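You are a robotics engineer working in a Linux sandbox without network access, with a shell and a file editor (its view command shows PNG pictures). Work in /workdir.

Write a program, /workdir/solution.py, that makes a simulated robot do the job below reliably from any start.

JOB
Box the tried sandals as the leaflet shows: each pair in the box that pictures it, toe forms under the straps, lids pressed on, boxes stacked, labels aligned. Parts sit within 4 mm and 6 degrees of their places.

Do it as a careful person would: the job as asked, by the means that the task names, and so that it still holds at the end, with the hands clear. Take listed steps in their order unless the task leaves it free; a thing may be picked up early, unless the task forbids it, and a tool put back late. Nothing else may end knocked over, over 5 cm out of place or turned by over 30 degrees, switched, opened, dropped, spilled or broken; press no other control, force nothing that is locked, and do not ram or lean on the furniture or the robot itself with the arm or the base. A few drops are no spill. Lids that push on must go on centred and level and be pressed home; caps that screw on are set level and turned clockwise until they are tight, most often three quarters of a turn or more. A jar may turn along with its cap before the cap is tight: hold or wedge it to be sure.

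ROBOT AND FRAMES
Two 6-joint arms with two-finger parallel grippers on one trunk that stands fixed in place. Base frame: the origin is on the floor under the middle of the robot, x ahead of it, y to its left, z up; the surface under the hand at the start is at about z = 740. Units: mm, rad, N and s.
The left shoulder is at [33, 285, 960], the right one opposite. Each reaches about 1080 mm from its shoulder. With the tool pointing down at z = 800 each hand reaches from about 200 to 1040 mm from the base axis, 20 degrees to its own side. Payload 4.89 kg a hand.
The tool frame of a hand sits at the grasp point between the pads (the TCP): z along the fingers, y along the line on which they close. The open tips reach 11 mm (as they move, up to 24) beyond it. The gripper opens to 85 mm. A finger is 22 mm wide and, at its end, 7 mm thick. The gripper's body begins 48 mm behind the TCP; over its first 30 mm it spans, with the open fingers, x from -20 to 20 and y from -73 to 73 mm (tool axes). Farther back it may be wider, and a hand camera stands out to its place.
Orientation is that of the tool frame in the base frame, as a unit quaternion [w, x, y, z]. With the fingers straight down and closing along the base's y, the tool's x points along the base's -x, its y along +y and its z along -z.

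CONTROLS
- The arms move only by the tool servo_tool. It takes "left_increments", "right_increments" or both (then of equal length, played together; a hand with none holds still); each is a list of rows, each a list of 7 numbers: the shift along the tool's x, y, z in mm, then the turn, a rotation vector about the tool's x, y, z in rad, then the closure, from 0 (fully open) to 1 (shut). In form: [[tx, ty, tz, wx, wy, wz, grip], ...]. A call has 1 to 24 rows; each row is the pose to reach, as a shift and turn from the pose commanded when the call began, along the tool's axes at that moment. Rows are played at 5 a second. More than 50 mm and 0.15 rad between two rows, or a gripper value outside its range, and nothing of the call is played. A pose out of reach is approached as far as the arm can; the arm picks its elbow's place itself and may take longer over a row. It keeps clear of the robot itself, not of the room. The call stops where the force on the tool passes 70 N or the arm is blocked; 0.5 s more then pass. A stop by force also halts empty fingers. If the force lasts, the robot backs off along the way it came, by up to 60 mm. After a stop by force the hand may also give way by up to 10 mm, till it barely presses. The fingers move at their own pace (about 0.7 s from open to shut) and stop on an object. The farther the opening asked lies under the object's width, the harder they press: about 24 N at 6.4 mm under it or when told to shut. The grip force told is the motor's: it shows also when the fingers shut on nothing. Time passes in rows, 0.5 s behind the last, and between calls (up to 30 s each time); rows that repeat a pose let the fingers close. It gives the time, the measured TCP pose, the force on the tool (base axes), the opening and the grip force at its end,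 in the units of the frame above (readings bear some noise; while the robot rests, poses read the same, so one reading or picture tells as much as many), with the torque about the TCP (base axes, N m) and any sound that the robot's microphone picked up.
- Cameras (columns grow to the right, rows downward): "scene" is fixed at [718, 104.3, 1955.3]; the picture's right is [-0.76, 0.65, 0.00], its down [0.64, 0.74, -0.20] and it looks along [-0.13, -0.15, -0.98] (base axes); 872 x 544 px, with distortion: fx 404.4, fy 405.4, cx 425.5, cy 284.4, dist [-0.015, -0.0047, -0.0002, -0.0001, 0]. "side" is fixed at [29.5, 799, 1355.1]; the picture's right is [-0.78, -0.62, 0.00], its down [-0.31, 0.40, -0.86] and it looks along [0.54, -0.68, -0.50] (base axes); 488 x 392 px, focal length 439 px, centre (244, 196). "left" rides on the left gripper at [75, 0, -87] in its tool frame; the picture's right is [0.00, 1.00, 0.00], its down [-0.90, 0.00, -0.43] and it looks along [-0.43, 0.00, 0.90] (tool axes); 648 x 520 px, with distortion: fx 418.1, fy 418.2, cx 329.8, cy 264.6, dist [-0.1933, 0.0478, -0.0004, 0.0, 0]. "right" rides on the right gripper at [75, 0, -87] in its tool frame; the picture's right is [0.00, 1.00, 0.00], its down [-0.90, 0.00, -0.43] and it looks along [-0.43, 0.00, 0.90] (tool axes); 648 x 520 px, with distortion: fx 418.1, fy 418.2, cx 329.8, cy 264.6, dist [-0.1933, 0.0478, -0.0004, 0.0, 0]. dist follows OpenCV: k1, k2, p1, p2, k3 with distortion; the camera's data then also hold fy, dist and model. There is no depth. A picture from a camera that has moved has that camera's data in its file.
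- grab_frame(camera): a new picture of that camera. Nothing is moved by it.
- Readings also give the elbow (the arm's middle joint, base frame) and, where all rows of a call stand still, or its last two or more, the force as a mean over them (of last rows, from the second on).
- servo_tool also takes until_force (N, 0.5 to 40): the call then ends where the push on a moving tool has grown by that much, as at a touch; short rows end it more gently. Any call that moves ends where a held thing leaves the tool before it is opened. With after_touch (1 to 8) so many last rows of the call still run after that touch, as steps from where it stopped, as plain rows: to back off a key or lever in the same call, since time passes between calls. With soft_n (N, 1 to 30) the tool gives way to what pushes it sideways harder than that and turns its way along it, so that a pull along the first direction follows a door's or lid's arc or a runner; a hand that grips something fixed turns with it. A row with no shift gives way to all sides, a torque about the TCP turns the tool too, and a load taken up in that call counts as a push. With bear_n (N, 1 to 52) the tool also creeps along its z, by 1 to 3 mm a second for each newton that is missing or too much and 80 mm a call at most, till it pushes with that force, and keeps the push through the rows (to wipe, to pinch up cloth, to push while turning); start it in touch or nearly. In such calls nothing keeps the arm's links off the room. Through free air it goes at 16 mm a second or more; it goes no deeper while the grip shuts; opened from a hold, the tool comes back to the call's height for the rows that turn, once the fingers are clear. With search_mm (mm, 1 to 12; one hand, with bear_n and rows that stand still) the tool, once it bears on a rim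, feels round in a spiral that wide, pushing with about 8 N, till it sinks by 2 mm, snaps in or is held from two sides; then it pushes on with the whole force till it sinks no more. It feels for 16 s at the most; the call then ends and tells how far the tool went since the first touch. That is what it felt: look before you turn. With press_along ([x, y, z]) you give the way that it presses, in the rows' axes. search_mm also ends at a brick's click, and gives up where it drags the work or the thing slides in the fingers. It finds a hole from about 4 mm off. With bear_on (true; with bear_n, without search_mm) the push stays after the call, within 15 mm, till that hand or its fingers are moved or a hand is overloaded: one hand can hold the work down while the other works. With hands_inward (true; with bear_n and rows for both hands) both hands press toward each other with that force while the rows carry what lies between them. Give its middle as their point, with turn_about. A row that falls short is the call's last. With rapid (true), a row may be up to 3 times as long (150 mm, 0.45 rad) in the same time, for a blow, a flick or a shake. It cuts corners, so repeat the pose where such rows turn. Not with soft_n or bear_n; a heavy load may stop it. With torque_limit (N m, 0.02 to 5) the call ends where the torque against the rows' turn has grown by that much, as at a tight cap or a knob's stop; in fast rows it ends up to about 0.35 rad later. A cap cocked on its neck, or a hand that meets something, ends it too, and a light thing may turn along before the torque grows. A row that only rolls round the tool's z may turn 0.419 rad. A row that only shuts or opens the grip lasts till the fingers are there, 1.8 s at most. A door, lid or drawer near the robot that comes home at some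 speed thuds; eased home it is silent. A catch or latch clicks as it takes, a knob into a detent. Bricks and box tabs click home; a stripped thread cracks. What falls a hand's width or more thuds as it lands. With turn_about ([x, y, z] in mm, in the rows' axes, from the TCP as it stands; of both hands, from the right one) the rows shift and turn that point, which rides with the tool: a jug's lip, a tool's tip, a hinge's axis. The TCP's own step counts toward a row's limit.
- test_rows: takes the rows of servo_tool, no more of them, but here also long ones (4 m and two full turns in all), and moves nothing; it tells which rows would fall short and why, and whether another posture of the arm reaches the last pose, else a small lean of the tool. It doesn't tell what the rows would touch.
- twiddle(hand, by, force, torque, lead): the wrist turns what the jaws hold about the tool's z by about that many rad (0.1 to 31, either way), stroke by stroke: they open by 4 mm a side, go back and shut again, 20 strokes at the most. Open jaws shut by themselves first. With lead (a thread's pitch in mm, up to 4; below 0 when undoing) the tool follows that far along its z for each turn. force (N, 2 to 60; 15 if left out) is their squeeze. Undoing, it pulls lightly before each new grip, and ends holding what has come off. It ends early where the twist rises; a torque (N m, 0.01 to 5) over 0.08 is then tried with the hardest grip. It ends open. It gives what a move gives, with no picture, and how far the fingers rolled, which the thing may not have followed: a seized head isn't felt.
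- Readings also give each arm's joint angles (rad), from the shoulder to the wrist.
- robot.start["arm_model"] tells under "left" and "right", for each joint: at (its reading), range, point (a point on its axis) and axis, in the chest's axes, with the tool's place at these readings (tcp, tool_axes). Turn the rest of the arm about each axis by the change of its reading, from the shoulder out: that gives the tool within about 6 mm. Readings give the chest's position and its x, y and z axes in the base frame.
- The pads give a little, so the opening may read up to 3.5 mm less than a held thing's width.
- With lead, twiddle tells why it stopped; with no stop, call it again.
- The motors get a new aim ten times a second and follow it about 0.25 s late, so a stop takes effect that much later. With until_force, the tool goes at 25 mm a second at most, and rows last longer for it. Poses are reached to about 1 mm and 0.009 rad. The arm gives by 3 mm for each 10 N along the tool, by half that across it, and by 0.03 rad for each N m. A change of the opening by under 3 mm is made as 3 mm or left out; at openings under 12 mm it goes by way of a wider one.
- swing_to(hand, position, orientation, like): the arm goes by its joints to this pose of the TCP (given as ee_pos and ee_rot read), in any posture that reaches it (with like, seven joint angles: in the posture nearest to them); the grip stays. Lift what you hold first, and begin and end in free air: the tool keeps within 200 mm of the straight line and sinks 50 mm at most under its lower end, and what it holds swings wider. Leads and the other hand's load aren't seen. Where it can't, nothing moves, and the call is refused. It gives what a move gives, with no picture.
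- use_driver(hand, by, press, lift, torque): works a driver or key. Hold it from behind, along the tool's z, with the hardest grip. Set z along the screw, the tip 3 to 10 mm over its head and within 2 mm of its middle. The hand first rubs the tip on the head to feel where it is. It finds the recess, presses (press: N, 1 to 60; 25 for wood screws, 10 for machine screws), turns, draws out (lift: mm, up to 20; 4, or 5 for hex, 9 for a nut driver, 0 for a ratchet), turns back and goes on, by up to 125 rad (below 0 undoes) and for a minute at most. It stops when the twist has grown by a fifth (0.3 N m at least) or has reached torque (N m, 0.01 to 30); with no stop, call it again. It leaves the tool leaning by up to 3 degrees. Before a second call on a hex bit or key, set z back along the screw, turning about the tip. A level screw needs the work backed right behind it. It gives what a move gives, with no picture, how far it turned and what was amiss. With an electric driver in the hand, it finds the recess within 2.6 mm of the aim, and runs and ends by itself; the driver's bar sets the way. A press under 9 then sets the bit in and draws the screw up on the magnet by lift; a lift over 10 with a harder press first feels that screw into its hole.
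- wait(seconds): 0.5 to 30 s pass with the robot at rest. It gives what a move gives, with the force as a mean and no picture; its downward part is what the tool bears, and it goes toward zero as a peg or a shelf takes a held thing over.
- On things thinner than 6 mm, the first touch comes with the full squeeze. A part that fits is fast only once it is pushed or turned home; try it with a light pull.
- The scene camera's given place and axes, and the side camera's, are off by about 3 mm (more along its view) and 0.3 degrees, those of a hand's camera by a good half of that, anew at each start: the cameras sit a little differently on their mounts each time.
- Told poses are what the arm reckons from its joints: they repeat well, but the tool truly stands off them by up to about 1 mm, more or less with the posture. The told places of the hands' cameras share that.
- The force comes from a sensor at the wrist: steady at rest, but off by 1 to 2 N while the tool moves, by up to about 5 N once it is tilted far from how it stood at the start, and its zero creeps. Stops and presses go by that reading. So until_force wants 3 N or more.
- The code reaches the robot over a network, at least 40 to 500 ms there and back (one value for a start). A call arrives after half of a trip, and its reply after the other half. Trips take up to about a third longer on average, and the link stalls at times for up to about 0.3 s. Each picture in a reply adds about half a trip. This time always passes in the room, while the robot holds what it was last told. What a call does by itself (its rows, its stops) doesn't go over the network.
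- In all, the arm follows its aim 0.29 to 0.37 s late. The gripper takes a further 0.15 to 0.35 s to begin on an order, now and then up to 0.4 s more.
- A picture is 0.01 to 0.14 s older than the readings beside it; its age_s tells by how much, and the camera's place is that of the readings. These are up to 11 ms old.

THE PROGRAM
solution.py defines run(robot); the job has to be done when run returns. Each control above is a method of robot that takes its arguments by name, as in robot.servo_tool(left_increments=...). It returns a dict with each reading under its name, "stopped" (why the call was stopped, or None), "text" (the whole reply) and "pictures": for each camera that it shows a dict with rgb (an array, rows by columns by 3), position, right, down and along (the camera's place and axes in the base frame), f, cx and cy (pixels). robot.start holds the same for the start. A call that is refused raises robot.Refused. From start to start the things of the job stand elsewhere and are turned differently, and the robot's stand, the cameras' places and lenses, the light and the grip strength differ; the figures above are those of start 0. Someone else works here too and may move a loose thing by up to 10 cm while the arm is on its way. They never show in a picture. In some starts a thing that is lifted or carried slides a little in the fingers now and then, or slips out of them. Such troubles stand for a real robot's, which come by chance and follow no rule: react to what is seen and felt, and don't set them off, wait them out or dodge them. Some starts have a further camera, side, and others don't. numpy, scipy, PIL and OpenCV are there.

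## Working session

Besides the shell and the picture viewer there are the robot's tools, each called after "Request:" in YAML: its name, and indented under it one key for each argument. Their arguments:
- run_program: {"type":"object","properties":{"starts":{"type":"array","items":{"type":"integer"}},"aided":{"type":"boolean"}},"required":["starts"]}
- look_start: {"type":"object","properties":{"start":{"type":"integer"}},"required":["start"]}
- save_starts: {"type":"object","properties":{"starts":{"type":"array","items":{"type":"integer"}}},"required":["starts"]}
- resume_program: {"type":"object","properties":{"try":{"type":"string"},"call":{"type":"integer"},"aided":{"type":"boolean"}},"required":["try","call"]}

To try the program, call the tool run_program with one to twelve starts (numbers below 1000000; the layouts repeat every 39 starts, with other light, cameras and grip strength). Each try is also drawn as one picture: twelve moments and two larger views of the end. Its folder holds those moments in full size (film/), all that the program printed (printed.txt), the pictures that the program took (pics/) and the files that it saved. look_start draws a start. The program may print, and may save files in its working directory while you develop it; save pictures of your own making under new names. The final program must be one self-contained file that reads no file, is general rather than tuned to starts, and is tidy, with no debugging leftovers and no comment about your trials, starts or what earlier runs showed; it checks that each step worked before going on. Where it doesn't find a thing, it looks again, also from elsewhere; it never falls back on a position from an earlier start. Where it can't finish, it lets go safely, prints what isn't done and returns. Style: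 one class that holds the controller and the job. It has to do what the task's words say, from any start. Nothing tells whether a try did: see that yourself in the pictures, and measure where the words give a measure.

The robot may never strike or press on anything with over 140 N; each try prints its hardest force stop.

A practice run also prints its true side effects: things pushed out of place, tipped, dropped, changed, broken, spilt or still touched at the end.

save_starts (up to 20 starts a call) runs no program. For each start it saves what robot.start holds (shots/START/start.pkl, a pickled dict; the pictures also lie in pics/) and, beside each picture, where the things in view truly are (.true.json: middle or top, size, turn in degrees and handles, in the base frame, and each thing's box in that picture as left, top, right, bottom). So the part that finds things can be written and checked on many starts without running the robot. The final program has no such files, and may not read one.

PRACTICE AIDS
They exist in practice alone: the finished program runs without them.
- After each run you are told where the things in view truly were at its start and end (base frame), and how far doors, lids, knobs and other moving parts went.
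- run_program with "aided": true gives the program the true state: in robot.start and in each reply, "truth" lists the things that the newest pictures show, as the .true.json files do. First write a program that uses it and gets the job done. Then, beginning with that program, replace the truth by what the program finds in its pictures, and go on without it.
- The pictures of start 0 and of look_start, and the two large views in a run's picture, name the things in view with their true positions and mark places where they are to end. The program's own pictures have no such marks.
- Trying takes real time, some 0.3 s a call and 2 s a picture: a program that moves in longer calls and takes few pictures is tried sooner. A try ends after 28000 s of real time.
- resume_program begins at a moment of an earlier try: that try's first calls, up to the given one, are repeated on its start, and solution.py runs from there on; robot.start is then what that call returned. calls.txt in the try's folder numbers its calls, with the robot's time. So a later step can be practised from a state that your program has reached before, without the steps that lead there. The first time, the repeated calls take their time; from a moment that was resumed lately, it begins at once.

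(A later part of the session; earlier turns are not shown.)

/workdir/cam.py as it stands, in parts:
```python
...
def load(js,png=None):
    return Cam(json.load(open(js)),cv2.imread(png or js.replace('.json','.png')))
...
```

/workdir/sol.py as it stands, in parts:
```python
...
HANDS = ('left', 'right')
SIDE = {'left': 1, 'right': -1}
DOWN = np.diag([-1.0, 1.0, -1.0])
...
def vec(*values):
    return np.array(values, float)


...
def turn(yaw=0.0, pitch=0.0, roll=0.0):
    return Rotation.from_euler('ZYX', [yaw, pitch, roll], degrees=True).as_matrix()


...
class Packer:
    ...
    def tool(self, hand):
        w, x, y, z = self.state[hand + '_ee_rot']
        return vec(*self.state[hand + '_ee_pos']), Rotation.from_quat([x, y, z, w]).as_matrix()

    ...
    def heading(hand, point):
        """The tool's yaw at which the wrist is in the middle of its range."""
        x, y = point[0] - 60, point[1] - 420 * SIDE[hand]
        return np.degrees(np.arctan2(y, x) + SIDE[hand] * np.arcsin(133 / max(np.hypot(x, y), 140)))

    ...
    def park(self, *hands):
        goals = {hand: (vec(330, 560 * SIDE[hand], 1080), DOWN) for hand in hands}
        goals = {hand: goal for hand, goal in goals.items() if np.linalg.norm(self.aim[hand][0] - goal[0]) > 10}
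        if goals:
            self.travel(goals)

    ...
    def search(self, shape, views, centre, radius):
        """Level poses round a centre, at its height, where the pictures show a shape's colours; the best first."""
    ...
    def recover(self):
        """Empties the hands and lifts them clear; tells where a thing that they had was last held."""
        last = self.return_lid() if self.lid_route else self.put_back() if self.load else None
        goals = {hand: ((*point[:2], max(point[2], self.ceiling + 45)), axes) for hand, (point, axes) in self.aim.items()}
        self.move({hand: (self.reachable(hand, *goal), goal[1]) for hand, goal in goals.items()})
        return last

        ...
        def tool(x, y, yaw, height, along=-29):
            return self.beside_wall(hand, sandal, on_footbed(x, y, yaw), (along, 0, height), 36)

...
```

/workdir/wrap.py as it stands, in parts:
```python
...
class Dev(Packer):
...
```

```bash
cd /workdir && sed -n 760,1081p sol.py; cat wrap.py
```

```text
        self.move({hand: (point, axes)}, step=5, until_force=5)
        return np.linalg.norm(self.tool(hand)[0] - point) < 3

    def lead_form(self, hand, sandal, form):
        """Squares a form by its flanks, takes it farther back and leads it in until the fingers near the straps."""
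        def tool(x, y, yaw, height, along=-29):
            return self.beside_wall(hand, sandal, on_footbed(x, y, yaw), (along, 0, height), 36)

        # The lower finger gets a deep hold only where the form overhangs the sole.
        deep, clear = np.interp(form[1], (-7, -4), (3.8, 6.2)), 7.9
        lying, entered = form[[0, 1, 3]], vec(FORM_ENTERED, sandal.form_place[1] - 1, 0)
        self.opening[hand] = 47
        with suppress(RuntimeError):
            if self.descend(hand, *tool(*lying, deep, min(-8, -17 - form[0]))):
                self.set_opening([hand], 37)
                self.set_opening([hand], 44)
                self.move({hand: tool(*lying, deep)}, step=5)
                self.set_opening([hand], 34)
            if self.state[hand + '_width'] > 35.5 > self.opening[hand]:
                centred = np.linspace(lying, (lying[0], *entered[1:]), 4)
                way = lying, *centred, *np.linspace(centred[-1], entered, 14), entered
                self.play({hand: [tool(*step, clear) for step in way]})
        self.let_go(hand, 43)

    def push_form(self, hand, sandal, form, home):
        """Pushes a form the rest of its way with the side of the shut fingers."""
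        def tool(x):
            return self.beside_wall(hand, sandal, vec(x, sandal.form_place[1], footbed(x - 50), 0, 0, 0), (-45.7, 0, 3.3), 0)

        self.opening[hand] = 0
        with suppress(RuntimeError):
            if self.descend(hand, *tool(form[0] - 7)):
                way = *np.arange(home, form[0] - 7, -2.5)[::-1], home, home, home - 3, home - 6
                self.play({hand: [tool(x) for x in way]})
        self.let_go(hand, 0)

    def insert_form(self, sandal):
        start = on_footbed(FORM_START, FORM_OVERHANGING, 0) * (1, 1, 1, 1, 0, 1)
        hand, form, place, leads, pushes = None, None, sandal.form_place, 0, 0
        for _ in range(10):
            if form is None:
                hand, pose = self.install(FORM, lambda hand: compose(self.refresh(hand, sandal), start),
                                          compose(sandal.pose, start), (7, 2.5, 5))
                form, leads, pushes = facing(FORM, relative(sandal.pose, pose), 0), 0, 0
            astray = abs(form[1] - place[1]) > 3.2 or form[0] < FORM_ENTERED - 15
            if astray and leads < 3 and form[0] < FORM_ENTERED + 2:
                self.lead_form(hand, sandal, form)
                leads += 1
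            else:
                self.push_form(hand, sandal, form, place[0] + pushes)
                pushes += 1
            form = self.form_in_sandal(hand, sandal)
            if form is not None and form[0] > place[0] - 3.5:
                self.settled.append((FORM, compose(sandal.pose, form)))
                if abs(form[1] - place[1]) > 4:
                    print(f'The toe form in the {sandal.shape.name} is over 4 mm off its place.')
                return
        raise RuntimeError('the toe form does not go under the straps')

    # Lids

    @staticmethod
    def lid_ends(lid, half, rise=0.0):
        """Tool poses at the ends of a lid whose x points to the left hand, cameras outward, leaning for reach."""
        return {hand: (world(lid, (SIDE[hand] * half, 0, 27)) + (0, 0, rise),
                       turn(*lid[3:]) @ turn(0, 0, -LEAN) @ turn(90 + 90 * SIDE[hand]) @ DOWN) for hand in HANDS}

    def between_hands(self):
        """The pose of a lid held between the hands."""
        (left, left_axes), (right, right_axes) = (self.tool(hand) for hand in HANDS)
        along = unit(left - right)
        across = unit(np.cross(along, left_axes[:, 2] + right_axes[:, 2]))
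        axes = np.column_stack([along, across, np.cross(along, across)]) @ turn(0, 0, LEAN)
        return frame((left + right) / 2 - 27 * axes[:, 2], axes)

    def holding_lid(self):
        return 322 < np.linalg.norm(self.tool('left')[0] - self.tool('right')[0]) < 334

    def carry(self, shift=(0, 0, 0), rotation=(0, 0, 0), count=22):
        """Moves the lid that both hands press between them; easing in and out keeps the pressure steady."""
        middle = (self.tool('left')[0] - self.tool('right')[0]) / 2
        shares = [*(1 - np.cos(np.linspace(0, np.pi, count + 1)[1:])) / 2, 1, 1]
        self.servo({hand: [self.row(hand, vec(*shift) * share, vec(*rotation) * share) for share in shares] for hand in HANDS},
                   hands_inward=True, bear_n=18, turn_about=[float(value) for value in self.aim['right'][1].T @ middle])
        if not self.holding_lid():
            raise RuntimeError('the lid is not between the hands')

    def carry_to(self, goal):
        start = self.between_hands()
        stages = int(np.ceil(max(np.linalg.norm(goal[:3] - start[:3]) / 130, abs(wrap(goal[3] - start[3])) / 15.5, 0.1)))
        for left in range(stages, 0, -1):
            now = self.between_hands()
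            rotation = Rotation.from_matrix(turn(*goal[3:]) @ turn(*now[3:]).T).as_rotvec()
            self.carry((goal[:3] - now[:3]) / left, rotation / left)

    def take_lid(self, lid):
        for hand in HANDS:
            self.opening[hand] = 68.0
        self.travel(self.lid_ends(lid, 173, 60))
        for hand in HANDS:
            seen, proof = self.fit(LID, lid, [self.picture(hand)], LEVEL)
            if lid[2] < BOARD + 10 and (proof < 0.3 or apart(seen, lid) > 6):
                raise RuntimeError('the lid has moved')
        if self.move(self.lid_ends(lid, 173), step=5, until_force=6):
            raise RuntimeError('something is in the way to the lid')
        self.carry(count=8)

    def drop_lid(self):
        self.lid_route, lid = [], self.between_hands()
        with suppress(RuntimeError):
            self.move(self.lid_ends(lid, 172), step=3)
        self.move(self.lid_ends(lid, 175), step=4)
        self.move(self.lid_ends(lid, 175, 45))
        return lid

    def return_lid(self):
        """Carries the lid back along its route, if the hands still have it, and lets go; tells where that was."""
        with suppress(RuntimeError):
            while self.lid_route and self.holding_lid():
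                self.carry_to(self.lid_route.pop())
        return self.drop_lid()

    @staticmethod
    def route(lid, box):
        """Poses of a lid from where it lies to above a box; it is turned where both arms reach."""
        hover = box[2] + BOX_HEIGHT + 20
        yaw = lid[3] + wrap(box[3] - lid[3] - 45, 180) + 45
        places = [(*lid[:2], lid[2] + 1, lid[3]), (*lid[:2], lid[2] + 45, lid[3]), (lid[0], lid[1] / 2, hover, lid[3]),
                  (box[0] - 30, box[1], hover, lid[3]), (box[0] - 30, box[1], hover, yaw), (*box[:2], hover - 8, yaw)]
        return [vec(*place, 0, 0) for place in places]

    def lid_miss(self, box):
        """The shift and the yaw that bring the held lid onto a box's rim; each camera compares the two at its own end."""
        held, misses = self.between_hands(), []
        for hand in HANDS:
            view, end = self.picture(hand), vec(150 * SIDE[hand], 0, 0)
            lid, lid_proof = self.fit(LID, held, [view], (0.5, 5, 2, 0.3, 0.3, 1.5))
            walls, walls_proof = self.fit(WALLS, facing(WALLS, box.pose, held[3]), [view], (3, 3, 0.5, 0.3, 0.1, 0.1))
            if min(lid_proof, walls_proof) < 0.12:
                raise RuntimeError('the lid and the box are not seen where they should be')
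            misses.append(world(walls, end + (0, 0, BOX_HEIGHT)) - world(lid, end))
        left, right = misses
        return vec(*(left + right) / 2, np.degrees((left - right) @ turn(held[3])[:, 1] / 300))

    def lower_lid(self, box):
        """Lines the held lid up with a box and lowers it; where it catches on the rim, it is tried again a little aside."""
        aside = np.zeros(2)
        for twist in (0, 0, 0.35, -0.35, 0, 0.6, -0.6, 0):
            for correction in range(5, -1, -1):
                x, y, z, yaw = self.lid_miss(box) + (*aside, 0, twist)
                if np.hypot(x, y) + 2.6 * abs(yaw) < 0.9 or not correction:
                    break
                self.carry((x, y, z + 10), (0, 0, np.radians(yaw)), 4)
            above, borne = self.between_hands(), sum(map(self.force, HANDS))
            self.carry((0, 0, z - 7), count=10)
            if (sum(map(self.force, HANDS)) - borne)[2] < 4.5:
                self.carry((0, 0, LID_SEAT - BOX_HEIGHT + 5), count=12)
                return
            lean = (turn(*self.between_hands()[3:]) - turn(*above[3:]))[:2, 2]
            aside -= 0.8 * lean / max(np.linalg.norm(lean), 0.012)
            self.carry((0, 0, 7 - z), count=10)
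        raise RuntimeError('the lid does not go over the rim')

    def fit_lid(self, box, route):
        self.lid_route = route[:1]
        self.take_lid(route[0] - (0, 0, 1, 0, 0, 0))
        for pose in route[1:]:
            self.carry_to(pose)
            self.lid_route.append(pose)
        self.lower_lid(box)
        self.drop_lid()

    def take_off(self, lid, route):
        """Returns a lid that lies askew on a box to the start of its route."""
        lid = facing(LID, lid, 135)
        self.take_lid(lid)
        self.lid_route = [*route[:-1], vec(*lid[:2], max(lid[2] + 15, route[-2][2]), lid[3], 0, 0)]
        self.return_lid()

    def lid_on(self, hand, box):
        """The pose of the lid that was set on a box, be it seated or caught on the rim; None if there is none."""
        seat = facing(LID, box.pose + (0, 0, LID_SEAT, 0, 0, 0), 180)
        view = self.look_at(hand, world(seat, (0, 0, LID_HEIGHT)), 275, box.pose[3] - 90 * SIDE[hand])
        if not np.nanmean(colour('navy', self.patch(view, seat, 130, 70, LID_HEIGHT))) > 0.92:
            return None
        seated, seated_proof = self.fit(LID, seat, [view], (4, 4, 1.5, 2, 0.3, 0.3))
        perches = (26, 0, 0), (13, 5, 0), (13, -5, 0), (13, 0, 8), (13, 0, -8)
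        caught, caught_proof = best_of(self.fit(LID, compose(seat, vec(0, 0, rise, 0, pitch, roll)), [view], (2, 2, 5, 2, 3, 3))
                                       for rise, pitch, roll in perches)
        lid = seated if seated_proof > 0.85 * caught_proof else caught
        return lid if lid[2] > seat[2] - 5 and caught_proof + seated_proof > 0.4 else None

    def press_lid(self, hand, lid, force):
        self.opening[hand] = 0
        top = world(lid, (0, 0, LID_HEIGHT + tip_length(0)))
        axes = turn(self.heading(hand, top)) @ DOWN
        self.travel({hand: (top + (0, 0, 12), axes)})
        self.move({hand: (top - (0, 0, 4), axes)}, step=3, until_force=4)
        self.servo({hand: [self.row(hand, np.zeros(3), np.zeros(3))] * 10}, bear_n=force)
        self.servo({hand: [self.row(hand, vec(0, 0, rise), np.zeros(3)) for rise in range(3, 40, 3)]})

    def close(self, box):
        """Sets a lid on a box and presses it until it is heard to snap and seen to sit."""
        hand, guess, route, presses = self.nearer_hand(box.pose), None, [], 0
        for _ in range(12):
            try:
                lid = self.lid_on(hand, box) if route else None
                if lid is None:
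                    lid = self.find(LID, guess, box.pose)[1]
                    if not route or lid[2] < box.pose[2] + 50:
                        route = self.route(facing(LID, lid, 90), self.steady(hand, box))
                        guess, presses, self.lid_fast = None, 0, False
                        self.fit_lid(box, route)
                        continue
                if abs(lid[2] - box.pose[2] - LID_SEAT) > 3.5 or tilt(lid) > 1.5:
                    self.take_off(lid, route)
                    guess = route[0] - (0, 0, 1, 0, 0, 0)
                elif presses > 2 or presses and self.lid_fast:
                    self.settled.append((LID, lid))
                    return
                else:
                    self.press_lid(hand, lid, 52 if presses else 20)
                    presses += 1
            except RuntimeError:
                last = self.recover()
                if last is not None:
                    guess = vec(*last[:2], box.pose[2] + BOX_HEIGHT if apart(last, box.pose) < 100 else BOARD, last[3], 0, 0)
        raise RuntimeError('the lid could not be put on')

    # The stack

    def square_up(self, hand, box, place, tolerance):
        """Nudges the upper box, open or closed, with the side of the shut fingers until it stands over a place."""
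        size = np.ptp(box.shape.fine[1], axis=0)
        stations = vec((0, 0, 0), (110, 0, 0), (-110, 0, 0))
        for _ in range(10):
            errors = (world(relative(box.pose, facing(BOX, place, box.pose[3])), stations) - stations)[(0, 1, 2), (0, 1, 1)]
            worst = np.argmax(np.abs(errors))
            if abs(errors[worst]) < tolerance:
                return
            axis = min(worst, 1)
            way = np.sign(errors[worst]) * turn(box.pose[3])[:, axis]
            touch = world(box.pose, stations[worst]) - way * (size[axis] / 2 + (13.3 if box.shape is BOX else 11))
            touch[2] = self.ceiling - 14 + tip_length(0)
            axes = turn(wrap(box.pose[3] + 90 * axis, 180)) @ DOWN
            self.opening[hand] = 0
            self.travel({hand: (touch - 10 * way + (0, 0, 30), axes)})
            self.move({hand: (touch - 10 * way, axes)}, step=5, until_force=5)
            distance = min(abs(errors[worst]), 35)
            self.move({hand: (touch + (distance + 0.3) * way, axes)}, step=2)
            self.move({hand: (touch - 10 * way, axes)}, step=5)
            box.pose[:3] += way * distance * (0.5 if axis else 1)
            self.refresh(hand, box)
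        raise RuntimeError('the boxes could not be squared up')

    def steady(self, hand, box):
        """Measures an open box anew; the upper one is squared up if it has shifted."""
        self.refresh(hand, box)
        if box is self.lagoon:
            self.square_up(hand, box, self.base[hand], 3.5)
        return self.datum(hand, box)

    def datum(self, hand, box):
        """The frame in which a box is packed; for the upper box it lies midway between its own and that of the box below."""
        return compose(box.pose, relative(box.pose, self.base[hand]) / 2) if box is self.lagoon else box.pose

    def stack(self):
        lid = SimpleNamespace(shape=CLOSED, pose=self.coral.pose + (0, 0, LID_SEAT, 0, 0, 0))
        for hand in HANDS:
            x, y, _, yaw, _, _ = self.refresh(hand, lid)
            self.base[hand] = vec(x, y, BOARD + LID_SEAT + LID_HEIGHT, yaw, 0, 0)
        self.ceiling += LID_SEAT + LID_HEIGHT
        _, self.lagoon.pose = self.install(BOX, self.base.get, self.base['left'], (1.4, 1.4, 0.8), self.lagoon.pose)

    def finish_stack(self):
        hand = self.nearer_hand(self.coral.pose)
        top = SimpleNamespace(shape=CLOSED, pose=self.lagoon.pose + (0, 0, LID_SEAT, 0, 0, 0))
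        self.refresh(hand, top)
        self.square_up(hand, top, self.base[hand], 1.8)

    # The job

    def pack_pair(self, box, strap):
        box.sandals = []
        for foot in (1, -1):
            shape, place = sandal_shape(strap, foot), vec(0.5 * foot, 43 * foot, BOX_FLOOR, 90 - 90 * foot, 0, 0)
            hand, pose = self.install(shape, lambda hand: compose(self.steady(hand, box), place), compose(box.pose, place), (1.8, 1.8, 2.2))
            own = vec(FORM_HOME, FORM_OUTWARD * foot, 0, 0, 0, 0)
            by_box = relative(pose, compose(compose(self.datum(hand, box), place), own))
            box.sandals.append(SimpleNamespace(shape=variant(shape, proof=0.3), pose=pose, form_place=(own + by_box)[:2] / 2))

    def insert_forms(self, box):
        for sandal in box.sandals:
            self.insert_form(sandal)

    def work(self):
        steps = {
            'finding the boxes': self.find_boxes,
            'boxing the coral pair': lambda: self.pack_pair(self.coral, 'coral'),
            'its toe forms': lambda: self.insert_forms(self.coral),
            'the first lid': lambda: self.close(self.coral),
            'stacking the boxes': self.stack,
            'boxing the teal pair': lambda: self.pack_pair(self.lagoon, 'teal'),
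            "the teal pair's toe forms": lambda: self.insert_forms(self.lagoon),
            'the second lid': lambda: self.close(self.lagoon),
            'squaring up the stack': self.finish_stack,
        }
        try:
            for name, step in list(steps.items()):
                step()
                del steps[name]
        except (RuntimeError, LookupError) as problem:
            print(f"Stopped: {problem}. Not done: {', '.join(steps)}.")
        try:
            self.recover()
            self.park(*HANDS)
        except RuntimeError as problem:
            print(f'The hands may not be clear: {problem}.')


def run(robot):
    Packer(robot).work()


# ---- development wrapper ----
import re, pickle, time, traceback, functools
np.set_printoptions(precision=1, suppress=True, linewidth=220)
LOG = open('log.txt', 'w')
def log(*a, out=False):
    s = ' '.join(str(x) for x in a); LOG.write(s + '\n'); LOG.flush()
    if out: print(s)
HEIGHT = {'closed': 14, 'coral': 26, 'teal': 24.5, 'toe': 9, 'box': 48, 'lid': 14}
def versus(shape, pose, truth):
    key = shape.name.split()[0]
    want = {'closed': 'lid', 'coral': 'coral slide', 'teal': 'teal cross', 'toe': 'toe form', 'box': 'sandal box', 'lid': 'lid'}[key]
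    c = world(pose, (0, 0, HEIGHT[key])); L = [t for t in truth or [] if want in t['name']]
    if not L: return ''
    t = min(L, key=lambda t: np.linalg.norm(c - t['centre']))
    return f"ERR {c - t['centre']} {wrap(pose[3] - t['yaw'] - (90 if key in ('box', 'lid', 'closed') else 0), shape.period):.1f} ttilt {t['tilt']}"
class Dev(Packer):
    n = 0; calls = 0; depth = 0
    def __init__(s, robot):
        class R:
            start = robot.start; Refused = robot.Refused
            def __getattr__(_, k):
                def f(**kw):
                    r = getattr(robot, k)(**kw); s.calls += 1; s.reply = r
                    if k == 'servo_tool' and r['stopped']: log('   ' * s.depth, '!stop', s.calls, r['stopped'][:150], *[(h[0], r[h + '_ee_pos'], r[h + '_force'], r[h + '_width']) for h in HANDS if h + '_increments' in kw])
                    return r
                return f
        super().__init__(R())
    def picture(s, hand):
        v = super().picture(hand); s.n += 1; v.n = s.n; v.truth = s.reply.get('truth'); shot = s.reply['pictures'][hand]
        cv2.imwrite(f'v{s.n:03d}.png', shot['rgb'][:, :, ::-1])
        pickle.dump(dict(shot={k: x for k, x in shot.items() if k != 'rgb'}, hand=hand, truth=v.truth, mount=s.mount, white=s.white,
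                         state={k: x for k, x in s.state.items() if k.endswith(('pos', 'rot', 'width'))}), open(f'v{s.n:03d}.pkl', 'wb'))
        return v
    def fit(s, shape, guess, views, slack, *a, **k):
        p, q = super().fit(shape, guess, views, slack, *a, **k)
        log('   ' * s.depth, 'fit', shape.name, [v.n for v in views], 'g', guess, '->', p, f'q {q:.2f}', versus(shape, p, views[-1].truth))
        return p, q
    def servo(s, rows, **o):
        super().servo(rows, **o)
        if o.get('bear_n', 0) > 20 or re.search('click|thud|sound|heard', s.state['text']): log('TEXT', ' '.join(l for l in s.state['text'].splitlines() if not l.startswith(('left_', 'right_', 'chest'))))
        if o.get('bear_n'): log('   ' * s.depth, 'bear', s.between_hands() if len(rows) > 1 else '', *[(h[0], s.state[h + '_ee_pos'], s.state[h + '_force']) for h in rows])
    def play(s, paths, **o):
        r = super().play(paths, **o)
        for h, p in paths.items():
            if not r and np.linalg.norm(s.tool(h)[0] - p[-1][0]) > 2.5: log('   ' * s.depth, '!short', s.calls, h, p[-1][0], s.tool(h)[0], s.force(h))
        return r
def brief(x):
    return x.name if hasattr(x, 'name') else x.shape.name if hasattr(x, 'pose') else f'v{x.n}' if hasattr(x, 'tone') else '(' + ', '.join(map(brief, x)) + ')' if isinstance(x, tuple) else str(x)
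def traced(name):
    inner = getattr(Packer, name)
    def f(s, *a, **k):
        log('   ' * s.depth, f'> {name} c{s.calls} t{s.state["time"]:.0f}', brief(tuple(x for x in a if not callable(x))), *([s.state[a[0] + '_width'], s.state[a[0] + '_gripper_force'], s.force(a[0])] if name == 'let_go' else [])); s.depth += 1
        try: r = inner(s, *a, **k)
        except Exception as e:
            if not getattr(e, 'told', 0): log(f'   EXC in {name} c{s.calls} v{s.n}:', str(e)[:110], out=True); e.told = 1
            raise
        finally: s.depth -= 1
        if r is not None: log('   ' * s.depth, f'< {name}', brief(r))
        if name == 'pick': log('   ' * s.depth, '< pick w', s.state[a[0] + '_width'], s.force(a[0]), 'grasp', s.load.grasp)
        if name == 'calibrate': log('   ' * s.depth, '< mount', np.round(s.mount[a[0]], 2).tolist(), np.round(s.white[a[0]], 2).tolist())
        return r
    setattr(Dev, name, f)
for name in TRACED if 'TRACED' in globals() else 'survey read_label calibrate find install pick set_down load_offset recover form_in_sandal lead_form push_form let_go take_lid fit_lid lid_miss take_off drop_lid press_lid close lid_on return_lid square_up stack insert_form put_back'.split():
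    if hasattr(Packer, name): traced(name)
def run(robot):
    d = Dev(robot)
    try: d.work()
    except Exception: log(traceback.format_exc()); log(traceback.format_exc()[-90:], out=True)
    log(f'calls {d.calls} pictures {d.n} time {d.state["time"]:.0f} cpu {time.process_time():.0f}', out=True)
```

```bash
cd /workdir && ./lg.sh 065_start58 "" 220 | grep -n -A40 "install.*teal left" | head -70; cat exp13.py | head -50; ls runs 2>/dev/null | tail -3; cat lg.sh
```

```text
404: > install c263 t628 (teal left, [392.1 95.9 851. 0.5 -0. -0.], (1.8, 1.8, 2.2))
405- > find c263 t628 (teal left, None, [392.1 95.9 851. 0.5 -0. -0.], None)
406- !short 264 right [330. -560. 1080.] [329. -559.9 1082.4] [-0.3 1.4 -0.4]
407- fit teal left [80] -> [339.4 362.4 749.1 179.9 0.5 1.3] q 0.73 ERR [-0.8 0.9 -0.4] -0.1 t0
408- fit teal left [80] -> [339.6 362.6 749. 179.9 0. 0.] q 0.73 ERR [-0.4 0.6 -0.5] -0.1 t0
409- fit teal left [80] -> [339.6 362.6 749. 179.9 0. 0.] q 0.73 ERR [-0.4 0.6 -0.5] -0.1 t0
410- < find (left, [339.6 362.6 749. 179.9 0. 0.], v80)
411- > find c266 t640 (box, [392. 52.9 847. 0.5 -0. -0.], [392. 52.9 847. 0.5 -0. -0.], left, 130)
412- fit box [81] -> [390.7 52.8 847. 0.1 -0. -0.] q 0.98 ERR [-0.3 -0.2 -0.] 0.1 t0
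413- fit box [81] -> [390.7 52.8 847. 0.1 -0. -0.] q 0.98 ERR [-0.3 -0.2 0.] 0.1 t0
414- fit box [81] -> [390.7 52.8 847. 0.1 -0. -0.] q 0.98 ERR [-0.3 -0.2 0.] 0.1 t0
415- < find (left, [390.7 52.8 847. 0.1 -0. -0.], v81)
416- > square_up c268 t644 (left, box, [390.9 52.9 847. 0. 0. 0.], 3.5)
417- > pick c268 t644 (left, teal left, [339.6 362.6 749. 179.9 0. 0.], v80, [339.6 362.6 749. 179.9 0. 0.])
418- fit teal left [80, 82] -> [339.6 362.3 749.2 179.9 0.4 0.6] q 0.73 ERR [-0.6 0.5 -0.3] -0.1 t0
419- fit teal left [80, 82] -> [339.9 362.3 749. 179.9 0. 0.] q 0.73 ERR [-0.1 0.3 -0.5] -0.1 t0
420- fit teal left [80, 82] -> [339.9 362.3 749. 179.9 0. 0.] q 0.73 ERR [-0.1 0.3 -0.5] -0.1 t0
421- !short 272 left [308.9 359.4 798.] [309. 359.6 814.8] [-0.1 0.4 -0.3]
422- EXC in pick c272 v82: something is in the way to the teal left
423- > recover c272 t653 ()
424- > find c273 t655 (teal left, [339.6 362.6 749. 179.9 0. 0.], [392.1 95.9 851. 0.5 -0. -0.], left)
425- fit teal left [83] -> [339.6 362.5 749.2 179.9 0.4 1.3] q 0.71 ERR [-0.6 1.1 -0.3] -0.1 t0
426- fit teal left [83] -> [339.8 362.7 749. 179.8 0. 0.] q 0.70 ERR [-0.2 0.7 -0.5] -0.2 t0
427- fit teal left [83] -> [339.8 362.7 749. 179.8 0. 0.] q 0.70 ERR [-0.2 0.7 -0.5] -0.2 t0
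428- < find (left, [339.8 362.7 749. 179.8 0. 0.], v83)
429- > find c275 t657 (box, [390.7 52.8 847. 0.1 -0. -0.], [390.7 52.8 847. 0.1 -0. -0.], left, 130)
430- fit box [84] -> [390.7 52.8 847.1 0.1 0. -0.] q 0.98 ERR [-0.3 -0.2 0.1] 0.1 t0
431- fit box [84] -> [390.6 52.9 847. 0.1 0. -0.] q 0.98 ERR [-0.4 -0.1 0.] 0.1 t0
432- fit box [84] -> [390.6 52.9 847. 0.1 0. -0.] q 0.98 ERR [-0.4 -0.1 0.] 0.1 t0
433- < find (left, [390.6 52.9 847. 0.1 0. -0.], v84)
434- > square_up c277 t660 (left, box, [390.9 52.9 847. 0. 0. 0.], 3.5)
435- > pick c277 t660 (left, teal left, [339.8 362.7 749. 179.8 0. 0.], v83, [339.8 362.7 749. 179.8 0. 0.])
436- fit teal left [83, 85] -> [339.7 362.2 749.5 179.9 0.3 0.5] q 0.70 ERR [-0.4 0.5 -0.] -0.1 t0
437- fit teal left [83, 85] -> [340. 362.2 749. 179.9 0. 0.] q 0.69 ERR [0. 0.2 -0.5] -0.1 t0
438- fit teal left [83, 85] -> [340. 362.2 749. 179.9 0. 0.] q 0.69 ERR [0. 0.2 -0.5] -0.1 t0
439- !short 281 left [309. 359.2 798.] [309.3 359.7 815.] [-0.1 0.3 -0.8]
440- EXC in pick c281 v85: something is in the way to the teal left
441- > recover c281 t668 ()
442- > find c282 t670 (teal left, [339.8 362.7 749. 179.8 0. 0.], [392.1 95.9 851. 0.5 -0. -0.], left)
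443- fit teal left [86] -> [339.4 362.2 749.1 179.9 0.5 1.3] q 0.73 ERR [-0.8 0.8 -0.4] -0.1 t0
444- fit teal left [86] -> [339.6 362.5 749. 179.9 0. 0.] q 0.73 ERR [-0.4 0.5 -0.5] -0.1 t0
--
551: EXC in install c336 v103: the teal left could not be put in its place
552- > recover c336 t763 ()
553-calls 338 pictures 103 time 768 cpu 38

def truths(d, h, S):
    T = d.picture(h).truth or []; out = ''
    for key in ('box', 'strap sandal', 'slide', 'toe'):
        L = [t for t in T if key in t['name'] and 'lid' not in t['name'] and np.linalg.norm(vec(*t['centre']) - S[:3]) < 75]
        if L: t = min(L, key=lambda t: np.linalg.norm(vec(*t['centre']) - S[:3])); out += f" {key[:3]}{[int(x) for x in t['centre']]}{t['yaw']:.0f}/{t['tilt']}"
    return out
def run(robot):
    global WALL_LEAN
    d = Dev(robot)
    h, m, w, pose, strap, foot, f = CASE
    d.mount[h] = vec(*m); d.white[h] = vec(*w); d.ceiling = pose[2] + 94
    s = SimpleNamespace(shape=variant(sandal_shape(strap, foot), proof=0.3), pose=vec(*pose), form_place=vec(23.5, 1.6 * foot)); f = vec(*f)
    for Y in YS:
        start = on_footbed(FORM_START, Y, 0) * (1, 1, 1, 1, 0, 1)
        _, p = d.install(FORM, lambda hand: compose(d.refresh(hand, s), start), compose(s.pose, start), (7, 3, 5), compose(s.pose, f))
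        f = facing(FORM, relative(s.pose, p), 0); print('installed', f, truths(d, h, s.pose))
    for k, (WALL_LEAN, at, z, rise) in enumerate(TESTS):
        tool = lambda x, y, yaw, rise=0: d.beside_wall(h, s, on_footbed(x, y, yaw), (at, -1.2, z + rise), 36)
        d.opening[h] = 47; g = tool(*f[[0, 1, 3]]); d.descend(h, *g); f0 = d.force(h); dz = d.tool(h)[0][2] - g[0][2]
        d.set_opening([h], SQ); print(WALL_LEAN, at, z, f'dz {dz:.1f}', f0, 'w', d.state[h + '_width'], d.state[h + '_gripper_force'], d.force(h), truths(d, h, s.pose))
        last = k == len(TESTS) - 1
        with suppress(RuntimeError):
          if d.state[h + '_width'] > SQ + 1.5:
            y = s.form_place[1]; end = -16 - at
            d.play({h: [tool(*f[[0, 1, 3]], rise / 2), tool(*f[[0, 1, 3]], rise), tool(-56, (y + Y) / 2, 0, rise)] + [tool(x, y, 0, rise) for x in np.linspace(-52, end, 12)] + [tool(end, y, 0, rise)] * 2})
            print('   in', d.force(h), d.state[h + '_width'], truths(d, h, s.pose), end=' ')
            if not last: d.play({h: [tool(x, y, 0, rise) for x in np.linspace(end, -52, 8)] + [tool(-58, Y, 0, rise)] * 3 + [tool(-58, Y, 0, 0.3)] * 2})
        d.let_go(h, 43); f = d.form_in_sandal(h, s); print(f[[0, 1, 3]], 'sandal', s.pose[[0, 1, 3]], truths(d, h, s.pose))
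    d.push_form(h, s, f); f = d.form_in_sandal(h, s); print('pushed', f[[0, 1, 3]], 'sandal', s.pose[[0, 1, 3]], truths(d, h, s.pose))
065_start65
065_start67
065_start68
#!/bin/bash
# lg.sh run [grep pattern]
sed 's/  */ /g; s/\[ /[/g; s/ \]/]/g; s/ g \[[^]]*\]//; s/\(\.[0-9]\)[0-9]\{4,\}/\1/g; s/ ttilt / t/; s/ sandal//g; s/toe form/form/g' runs/$1/log.txt | grep -E -- "${2:-.}" | cut -c1-${3:-190}
```

```bash
cd /workdir && sed -n 276,284p runs/065_start58/calls.txt | cut -c1-200; python - <<'E'
import pickle,glob
f=glob.glob('shots/*/start.pkl')[0]; s=pickle.load(open(f,'rb'))
for j in s['arm_model']['left'].items(): print(j)
E
cat > exp14.py <<'E'
def run(robot):
    d = Dev(robot); h='left'
    print(d.state['left_joint angles'] if 'left_joint angles' in d.state else list(d.state), d.tool(h)[0])
    def test(p, yaw, pitch=0, roll=0, full=False):
        axes = turn(yaw, pitch, roll) @ DOWN
        row = d.row(h, vec(*p) - d.aim[h][0], Rotation.from_matrix(axes @ d.aim[h][1].T).as_rotvec())
        r = robot.test_rows(left_increments=[row])
        print(p, yaw, pitch, roll, r['text'][:400 if full else 130].replace('\n', ' '))
    test((309,359,798), -91, full=True)
    for yaw in (-45, 0, 45, 89): test((309,359,798), yaw)
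    for x in (315, 320, 325, 330): test((x,359,798), -91)
    for roll in (-10, -5, 5, 10): test((309,359,798), -91, 0, roll)
    for x in (320, 330, 340, 350): test((x,420,766), -91)
E
cat sol.py wrap.py exp14.py > solution.py
```

```text
276 660.3 s servo_tool
277 660.4 s grab_frame
278 664.5 s servo_tool
279 664.6 s grab_frame
280 666.0 s servo_tool
281 668.2 s servo_tool
282 670.1 s servo_tool
283 672.1 s servo_tool
284 672.2 s grab_frame
('at', [-0.01396, 0.14696, 0.0, 1.47498, 1.62246, 1.57045, -0.01396])
('range', [[-2.96706, 2.96706], [-1.65806, 1.95477], [0.0, 0.0], [0.03491, 2.86234], [-1.15192, 4.76475], [-2.96706, 2.96706], [-3.05433, 3.05433]])
('point', [[60.0, 420.0, 0.0], [61.9, 282.0, 0.0], [61.9, 282.0, 0.0], [122.3, 413.9, 420.4], [513.8, 419.4, 400.4], [515.6, 292.4, 400.4], [615.6, 293.7, 300.4]])
('axis', [[0.0, 0.0, -1.0], [-0.014, 0.9999, 0.0], [0.0, 0.0, 0.0], [-0.014, 0.9999, 0.0], [0.014, -0.9999, 0.0], [0.9999, 0.014, 0.0005], [-0.0005, 0.0003, 1.0]])
('slides', [False, False, False, False, False, False, False])
('tcp', [615.7, 293.7, 158.4])
('tool_axes', [[-1.0, 0.0, -0.0005], [0.0, 1.0, -0.0003], [0.0005, -0.0003, -1.0]])
```

Request:
resume_program:
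  try: "065_start58"
  call: 281
  aided: true

```text
start 58: the program ran to its end; ended at 670 s after 17 calls; force stops 0; side effects: none; picture: runs/066_start58/film.png
truly, at the start (base frame, mm): coral slide sandal middle [382.0, -512.0, 774.0], turned 129.0 degrees; toe form middle [546.0, 345.0, 758.0], turned -104.0 degrees; coral slide sandal middle [387.0, 221.0, 775.0], turned 177.0 degrees; toe form middle [542.0, -498.0, 758.0], turned -132.0 degrees; lagoon sandal box middle [390.0, -163.0, 797.0], turned -90.0 degrees; teal cross-strap sandal middle [340.0, 362.0, 774.0], turned -180.0 degrees; toe form middle [690.0, 394.0, 756.0], turned 20.0 degrees; teal cross-strap sandal middle [387.0, -330.0, 774.0], turned 3.0 degrees; toe form middle [690.0, -445.0, 758.0], turned -174.0 degrees; navy box lid middle [662.0, 117.0, 763.0], turned -180.0 degrees; navy box lid middle [662.0, -227.0, 763.0], turned -180.0 degrees; coral sandal box middle [390.0, 53.0, 797.0], turned -90.0 degrees; boxing leaflet middle [875.0, -33.0, 873.0], turned -91.0 degrees; number one cube middle [530.0, -584.0, 754.0], turned -88.0 degrees; number nine cube middle [592.0, -584.0, 754.0], turned -89.0 degrees; returns board middle [490.0, -55.0, 744.0], turned -90.0 degrees
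truly, at the end (base frame, mm): coral slide sandal middle [390.0, 97.0, 779.0], turned 0.0 degrees; toe form middle [415.0, 98.0, 774.0], turned 2.0 degrees; coral slide sandal middle [390.0, 9.0, 779.0], turned 179.0 degrees; toe form middle [542.0, -499.0, 757.0], turned -133.0 degrees; lagoon sandal box middle [391.0, 53.0, 895.0], turned -90.0 degrees; teal cross-strap sandal middle [340.0, 362.0, 774.0], turned -180.0 degrees; toe form middle [366.0, 11.0, 774.0], turned 1.0 degrees; teal cross-strap sandal middle [338.0, -406.0, 774.0], turned 2.0 degrees; toe form middle [690.0, -445.0, 758.0], turned -174.0 degrees; navy box lid middle [391.0, 53.0, 833.0], turned -90.0 degrees; navy box lid middle [662.0, -227.0, 763.0], turned -180.0 degrees; coral sandal box middle [391.0, 53.0, 797.0], turned -90.0 degrees; display ticket middle [461.0, 347.0, 503.0], turned -90.0 degrees; sign knob middle [513.0, 350.0, 488.0], turned 90.0 degrees; number one cube middle [530.0, -584.0, 754.0], turned -88.0 degrees; number nine cube middle [530.0, -646.0, 754.0], turned -94.0 degrees
[-0.309, -0.286, 0.0, 2.773, 2.491, 1.574, -1.908] [309.3 359.5 815.1]
(309, 359, 798) -91 0 0 left hand would fall short: row 1 (row 1: the arm would meet the robot's body; short by 17.0 mm and 0.017 rad; no clear posture reaches the last pose from here; it does with the tool turned by [0.0, 0.262, 0.0] rad about the base axes)
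(309, 359, 798) -45 0 0 left hand would fall short: row 1 (row 1: the arm would meet the robot's body; short by 17.0 mm and 0.803 rad; no clear posture re
(309, 359, 798) 0 0 0 left hand would fall short: row 1 (row 1: the arm would meet the robot's body; short by 17.0 mm and 1.571 rad; no clear posture re
(309, 359, 798) 45 0 0 left hand would fall short: row 1 (row 1: the arm would meet the robot's body; short by 17.0 mm and 2.339 rad; no clear posture re
(309, 359, 798) 89 0 0 left hand would fall short: row 1 (row 1: the arm would meet the robot's body; short by 17.0 mm and 3.089 rad; no clear posture re
(315, 359, 798) -91 0 0 left hand would fall short: row 1 (row 1: the arm would meet the robot's body; short by 18.0 mm and 0.017 rad; no clear posture re
(320, 359, 798) -91 0 0 every row is in reach
(325, 359, 798) -91 0 0 every row is in reach
(330, 359, 798) -91 0 0 every row is in reach
(309, 359, 798) -91 0 -10 every row is in reach
(309, 359, 798) -91 0 -5 every row is in reach
(309, 359, 798) -91 0 5 left hand would fall short: row 1 (row 1: the arm would meet the robot's body; short by 17.0 mm and 0.087 rad; no clear posture re
(309, 359, 798) -91 0 10 left hand would fall short: row 1 (row 1: the arm would meet the robot's body; short by 17.0 mm and 0.175 rad; another posture of 
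(320, 420, 766) -91 0 0 left hand would fall short: row 1 (row 1: the arm would meet the robot's body; short by 79.0 mm and 0.0 rad; no clear posture reac
(330, 420, 766) -91 0 0 left hand would fall short: row 1 (row 1: the arm would meet the robot's body; short by 81.0 mm and 0.0 rad; no clear posture reac
(340, 420, 766) -91 0 0 left hand would fall short: row 1 (row 1: the arm would meet the robot's body; short by 84.0 mm and 0.0 rad; another posture of th
(350, 420, 766) -91 0 0 left hand would fall short: row 1 (row 1: the arm would meet the robot's body; short by 87.0 mm and 0.0 rad; another posture of th
```

```bash
cd /workdir && cat > exp14.py <<'E'
def run(robot):
    d = Dev(robot)
    d.recover(); d.park(*HANDS)
    xs = list(range(440, 215, -10))
    for h in HANDS:
        for z, lean in ((766, 0), (798, 0), (798, 10), (798, 20)):
            out = []
            for y in range(0, 701, 70):
                rows = []
                for k, x in enumerate([440] + xs):
                    p = vec(x, y * SIDE[h], 1000 if k == 0 else z)
                    radial = d.heading(h, p)
                    axes = turn(radial, lean) @ DOWN
                    rows.append(d.row(h, p - d.aim[h][0], Rotation.from_matrix(axes @ d.aim[h][1].T).as_rotvec()))
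                t = robot.test_rows(**{h + '_increments': rows})['text']
                m = re.search(r'fall short: rows? (\d+)', t)
                out.append(f"{y}:{xs[int(m.group(1)) - 2] if m else '-'}")
                if y == 420 and lean == 0 and z == 798: print(t[:400])
            print(h, z, lean, ' '.join(out))
E
cat sol.py wrap.py exp14.py > solution.py
python - <<'E'
import glob, json, numpy as np, re
L={}
for f in sorted(glob.glob('shots/*/pics/*scene.true.json')+glob.glob('shots/*/*scene.true.json')):
    T=json.load(open(f)); T=T if isinstance(T,list) else T.get('things',T)
    for t in T:
        L.setdefault(t['name'],[]).append(t.get('centre',t.get('middle')))
for k,v in L.items():
    v=np.array([x for x in v if x is not None],float)
    if len(v): print(k,len(v),v.min(0),v.max(0))
E
```

```text
coral slide sandal 78 [ 317. -563.  773.] [587. 370. 775.]
toe form 156 [ 434. -560.  754.] [927. 524. 758.]
lagoon sandal box 39 [ 390. -213.  797.] [590. -13. 797.]
teal cross-strap sandal 78 [ 325. -380.  774.] [587. 502. 774.]
navy box lid 78 [ 662. -277.  763.] [862. 267. 763.]
coral sandal box 39 [390.   3. 797.] [590. 203. 797.]
number one cube 33 [ 530. -634.  754.] [ 680. -434.  754.]
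number nine cube 44 [ 580. -696.  754.] [ 742. -434.  754.]
number three cube 24 [ 654. -634.  754.] [ 804. -434.  754.]
returns board 31 [ 490. -105.  744.] [690.  95. 744.]
number five cube 1 [ 654. -646.  754.] [ 654. -646.  754.]
boxing leaflet 3 [875. -91. 873.] [878.  -5. 873.]
number two cube 1 [ 642. -596.  754.] [ 642. -596.  754.]
```

Request:
resume_program:
  try: "065_start58"
  call: 281
  aided: true

```text
start 58: the program ran to its end; ended at 682 s after 90 calls; force stops 0; side effects: none; picture: runs/067_start58/film.png
truly, at the start (base frame, mm): coral slide sandal middle [382.0, -512.0, 774.0], turned 129.0 degrees; toe form middle [546.0, 345.0, 758.0], turned -104.0 degrees; coral slide sandal middle [387.0, 221.0, 775.0], turned 177.0 degrees; toe form middle [542.0, -498.0, 758.0], turned -132.0 degrees; lagoon sandal box middle [390.0, -163.0, 797.0], turned -90.0 degrees; teal cross-strap sandal middle [340.0, 362.0, 774.0], turned -180.0 degrees; toe form middle [690.0, 394.0, 756.0], turned 20.0 degrees; teal cross-strap sandal middle [387.0, -330.0, 774.0], turned 3.0 degrees; toe form middle [690.0, -445.0, 758.0], turned -174.0 degrees; navy box lid middle [662.0, 117.0, 763.0], turned -180.0 degrees; navy box lid middle [662.0, -227.0, 763.0], turned -180.0 degrees; coral sandal box middle [390.0, 53.0, 797.0], turned -90.0 degrees; boxing leaflet middle [875.0, -33.0, 873.0], turned -91.0 degrees; number one cube middle [530.0, -584.0, 754.0], turned -88.0 degrees; number nine cube middle [592.0, -584.0, 754.0], turned -89.0 degrees; returns board middle [490.0, -55.0, 744.0], turned -90.0 degrees
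truly, at the end (base frame, mm): toe form middle [542.0, -499.0, 757.0], turned -133.0 degrees; lagoon sandal box middle [391.0, 53.0, 895.0], turned -90.0 degrees; teal cross-strap sandal middle [340.0, 362.0, 774.0], turned -180.0 degrees; teal cross-strap sandal middle [338.0, -406.0, 774.0], turned 2.0 degrees; toe form middle [690.0, -445.0, 758.0], turned -174.0 degrees; navy box lid middle [391.0, 53.0, 833.0], turned -90.0 degrees; navy box lid middle [662.0, -227.0, 763.0], turned -180.0 degrees; number one cube middle [530.0, -584.0, 754.0], turned -88.0 degrees; number nine cube middle [530.0, -646.0, 754.0], turned -94.0 degrees; number two cube middle [530.0, -708.0, 754.0], turned -85.0 degrees; number nine cube middle [592.0, -584.0, 754.0], turned -89.0 degrees; number two cube middle [592.0, -646.0, 754.0], turned -98.0 degrees; number nine cube middle [530.0, -770.0, 754.0], turned -90.0 degrees; number one cube middle [592.0, -708.0, 754.0], turned -95.0 degrees
left 766 0 0:- 70:- 140:- 210:230 280:290 350:320 420:330 490:320 560:290 630:230 700:-
left hand would fall short: row 14, 15, 16, 17, 18, 19, 20, 21, 22, 23, 24 (row 14: the arm would meet the robot's body; short by 5.0 mm and 0.017 rad; no clear posture reaches the last pose from here; it does with the tool turned by [-0.105, 0.506, 0.0] rad about the base axes)
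left 798 0 0:- 70:- 140:- 210:- 280:280 350:310 420:320 490:310 560:280 630:- 700:-
left 798 10 0:- 70:- 140:- 210:- 280:220 350:260 420:270 490:260 560:220 630:- 700:-
left 798 20 0:- 70:- 140:- 210:- 280:- 350:230 420:240 490:230 560:- 630:- 700:-
right 766 0 0:- 70:- 140:- 210:230 280:290 350:320 420:330 490:320 560:290 630:230 700:-
right hand would fall short: row 14, 15, 16, 17, 18, 19, 20, 21, 22, 23, 24 (row 14: the arm would meet the robot's body; short by 5.0 mm and 0.017 rad; no clear posture reaches the last pose from here; it does with the tool turned by [-0.297, 0.436, 0.0] rad about the base axes)
right 798 0 0:- 70:- 140:- 210:- 280:280 350:310 420:320 490:310 560:280 630:- 700:-
right 798 10 0:- 70:- 140:- 210:- 280:220 350:260 420:270 490:260 560:220 630:- 700:-
right 798 20 0:- 70:- 140:- 210:- 280:- 350:230 420:240 490:230 560:- 630:- 700:-
```

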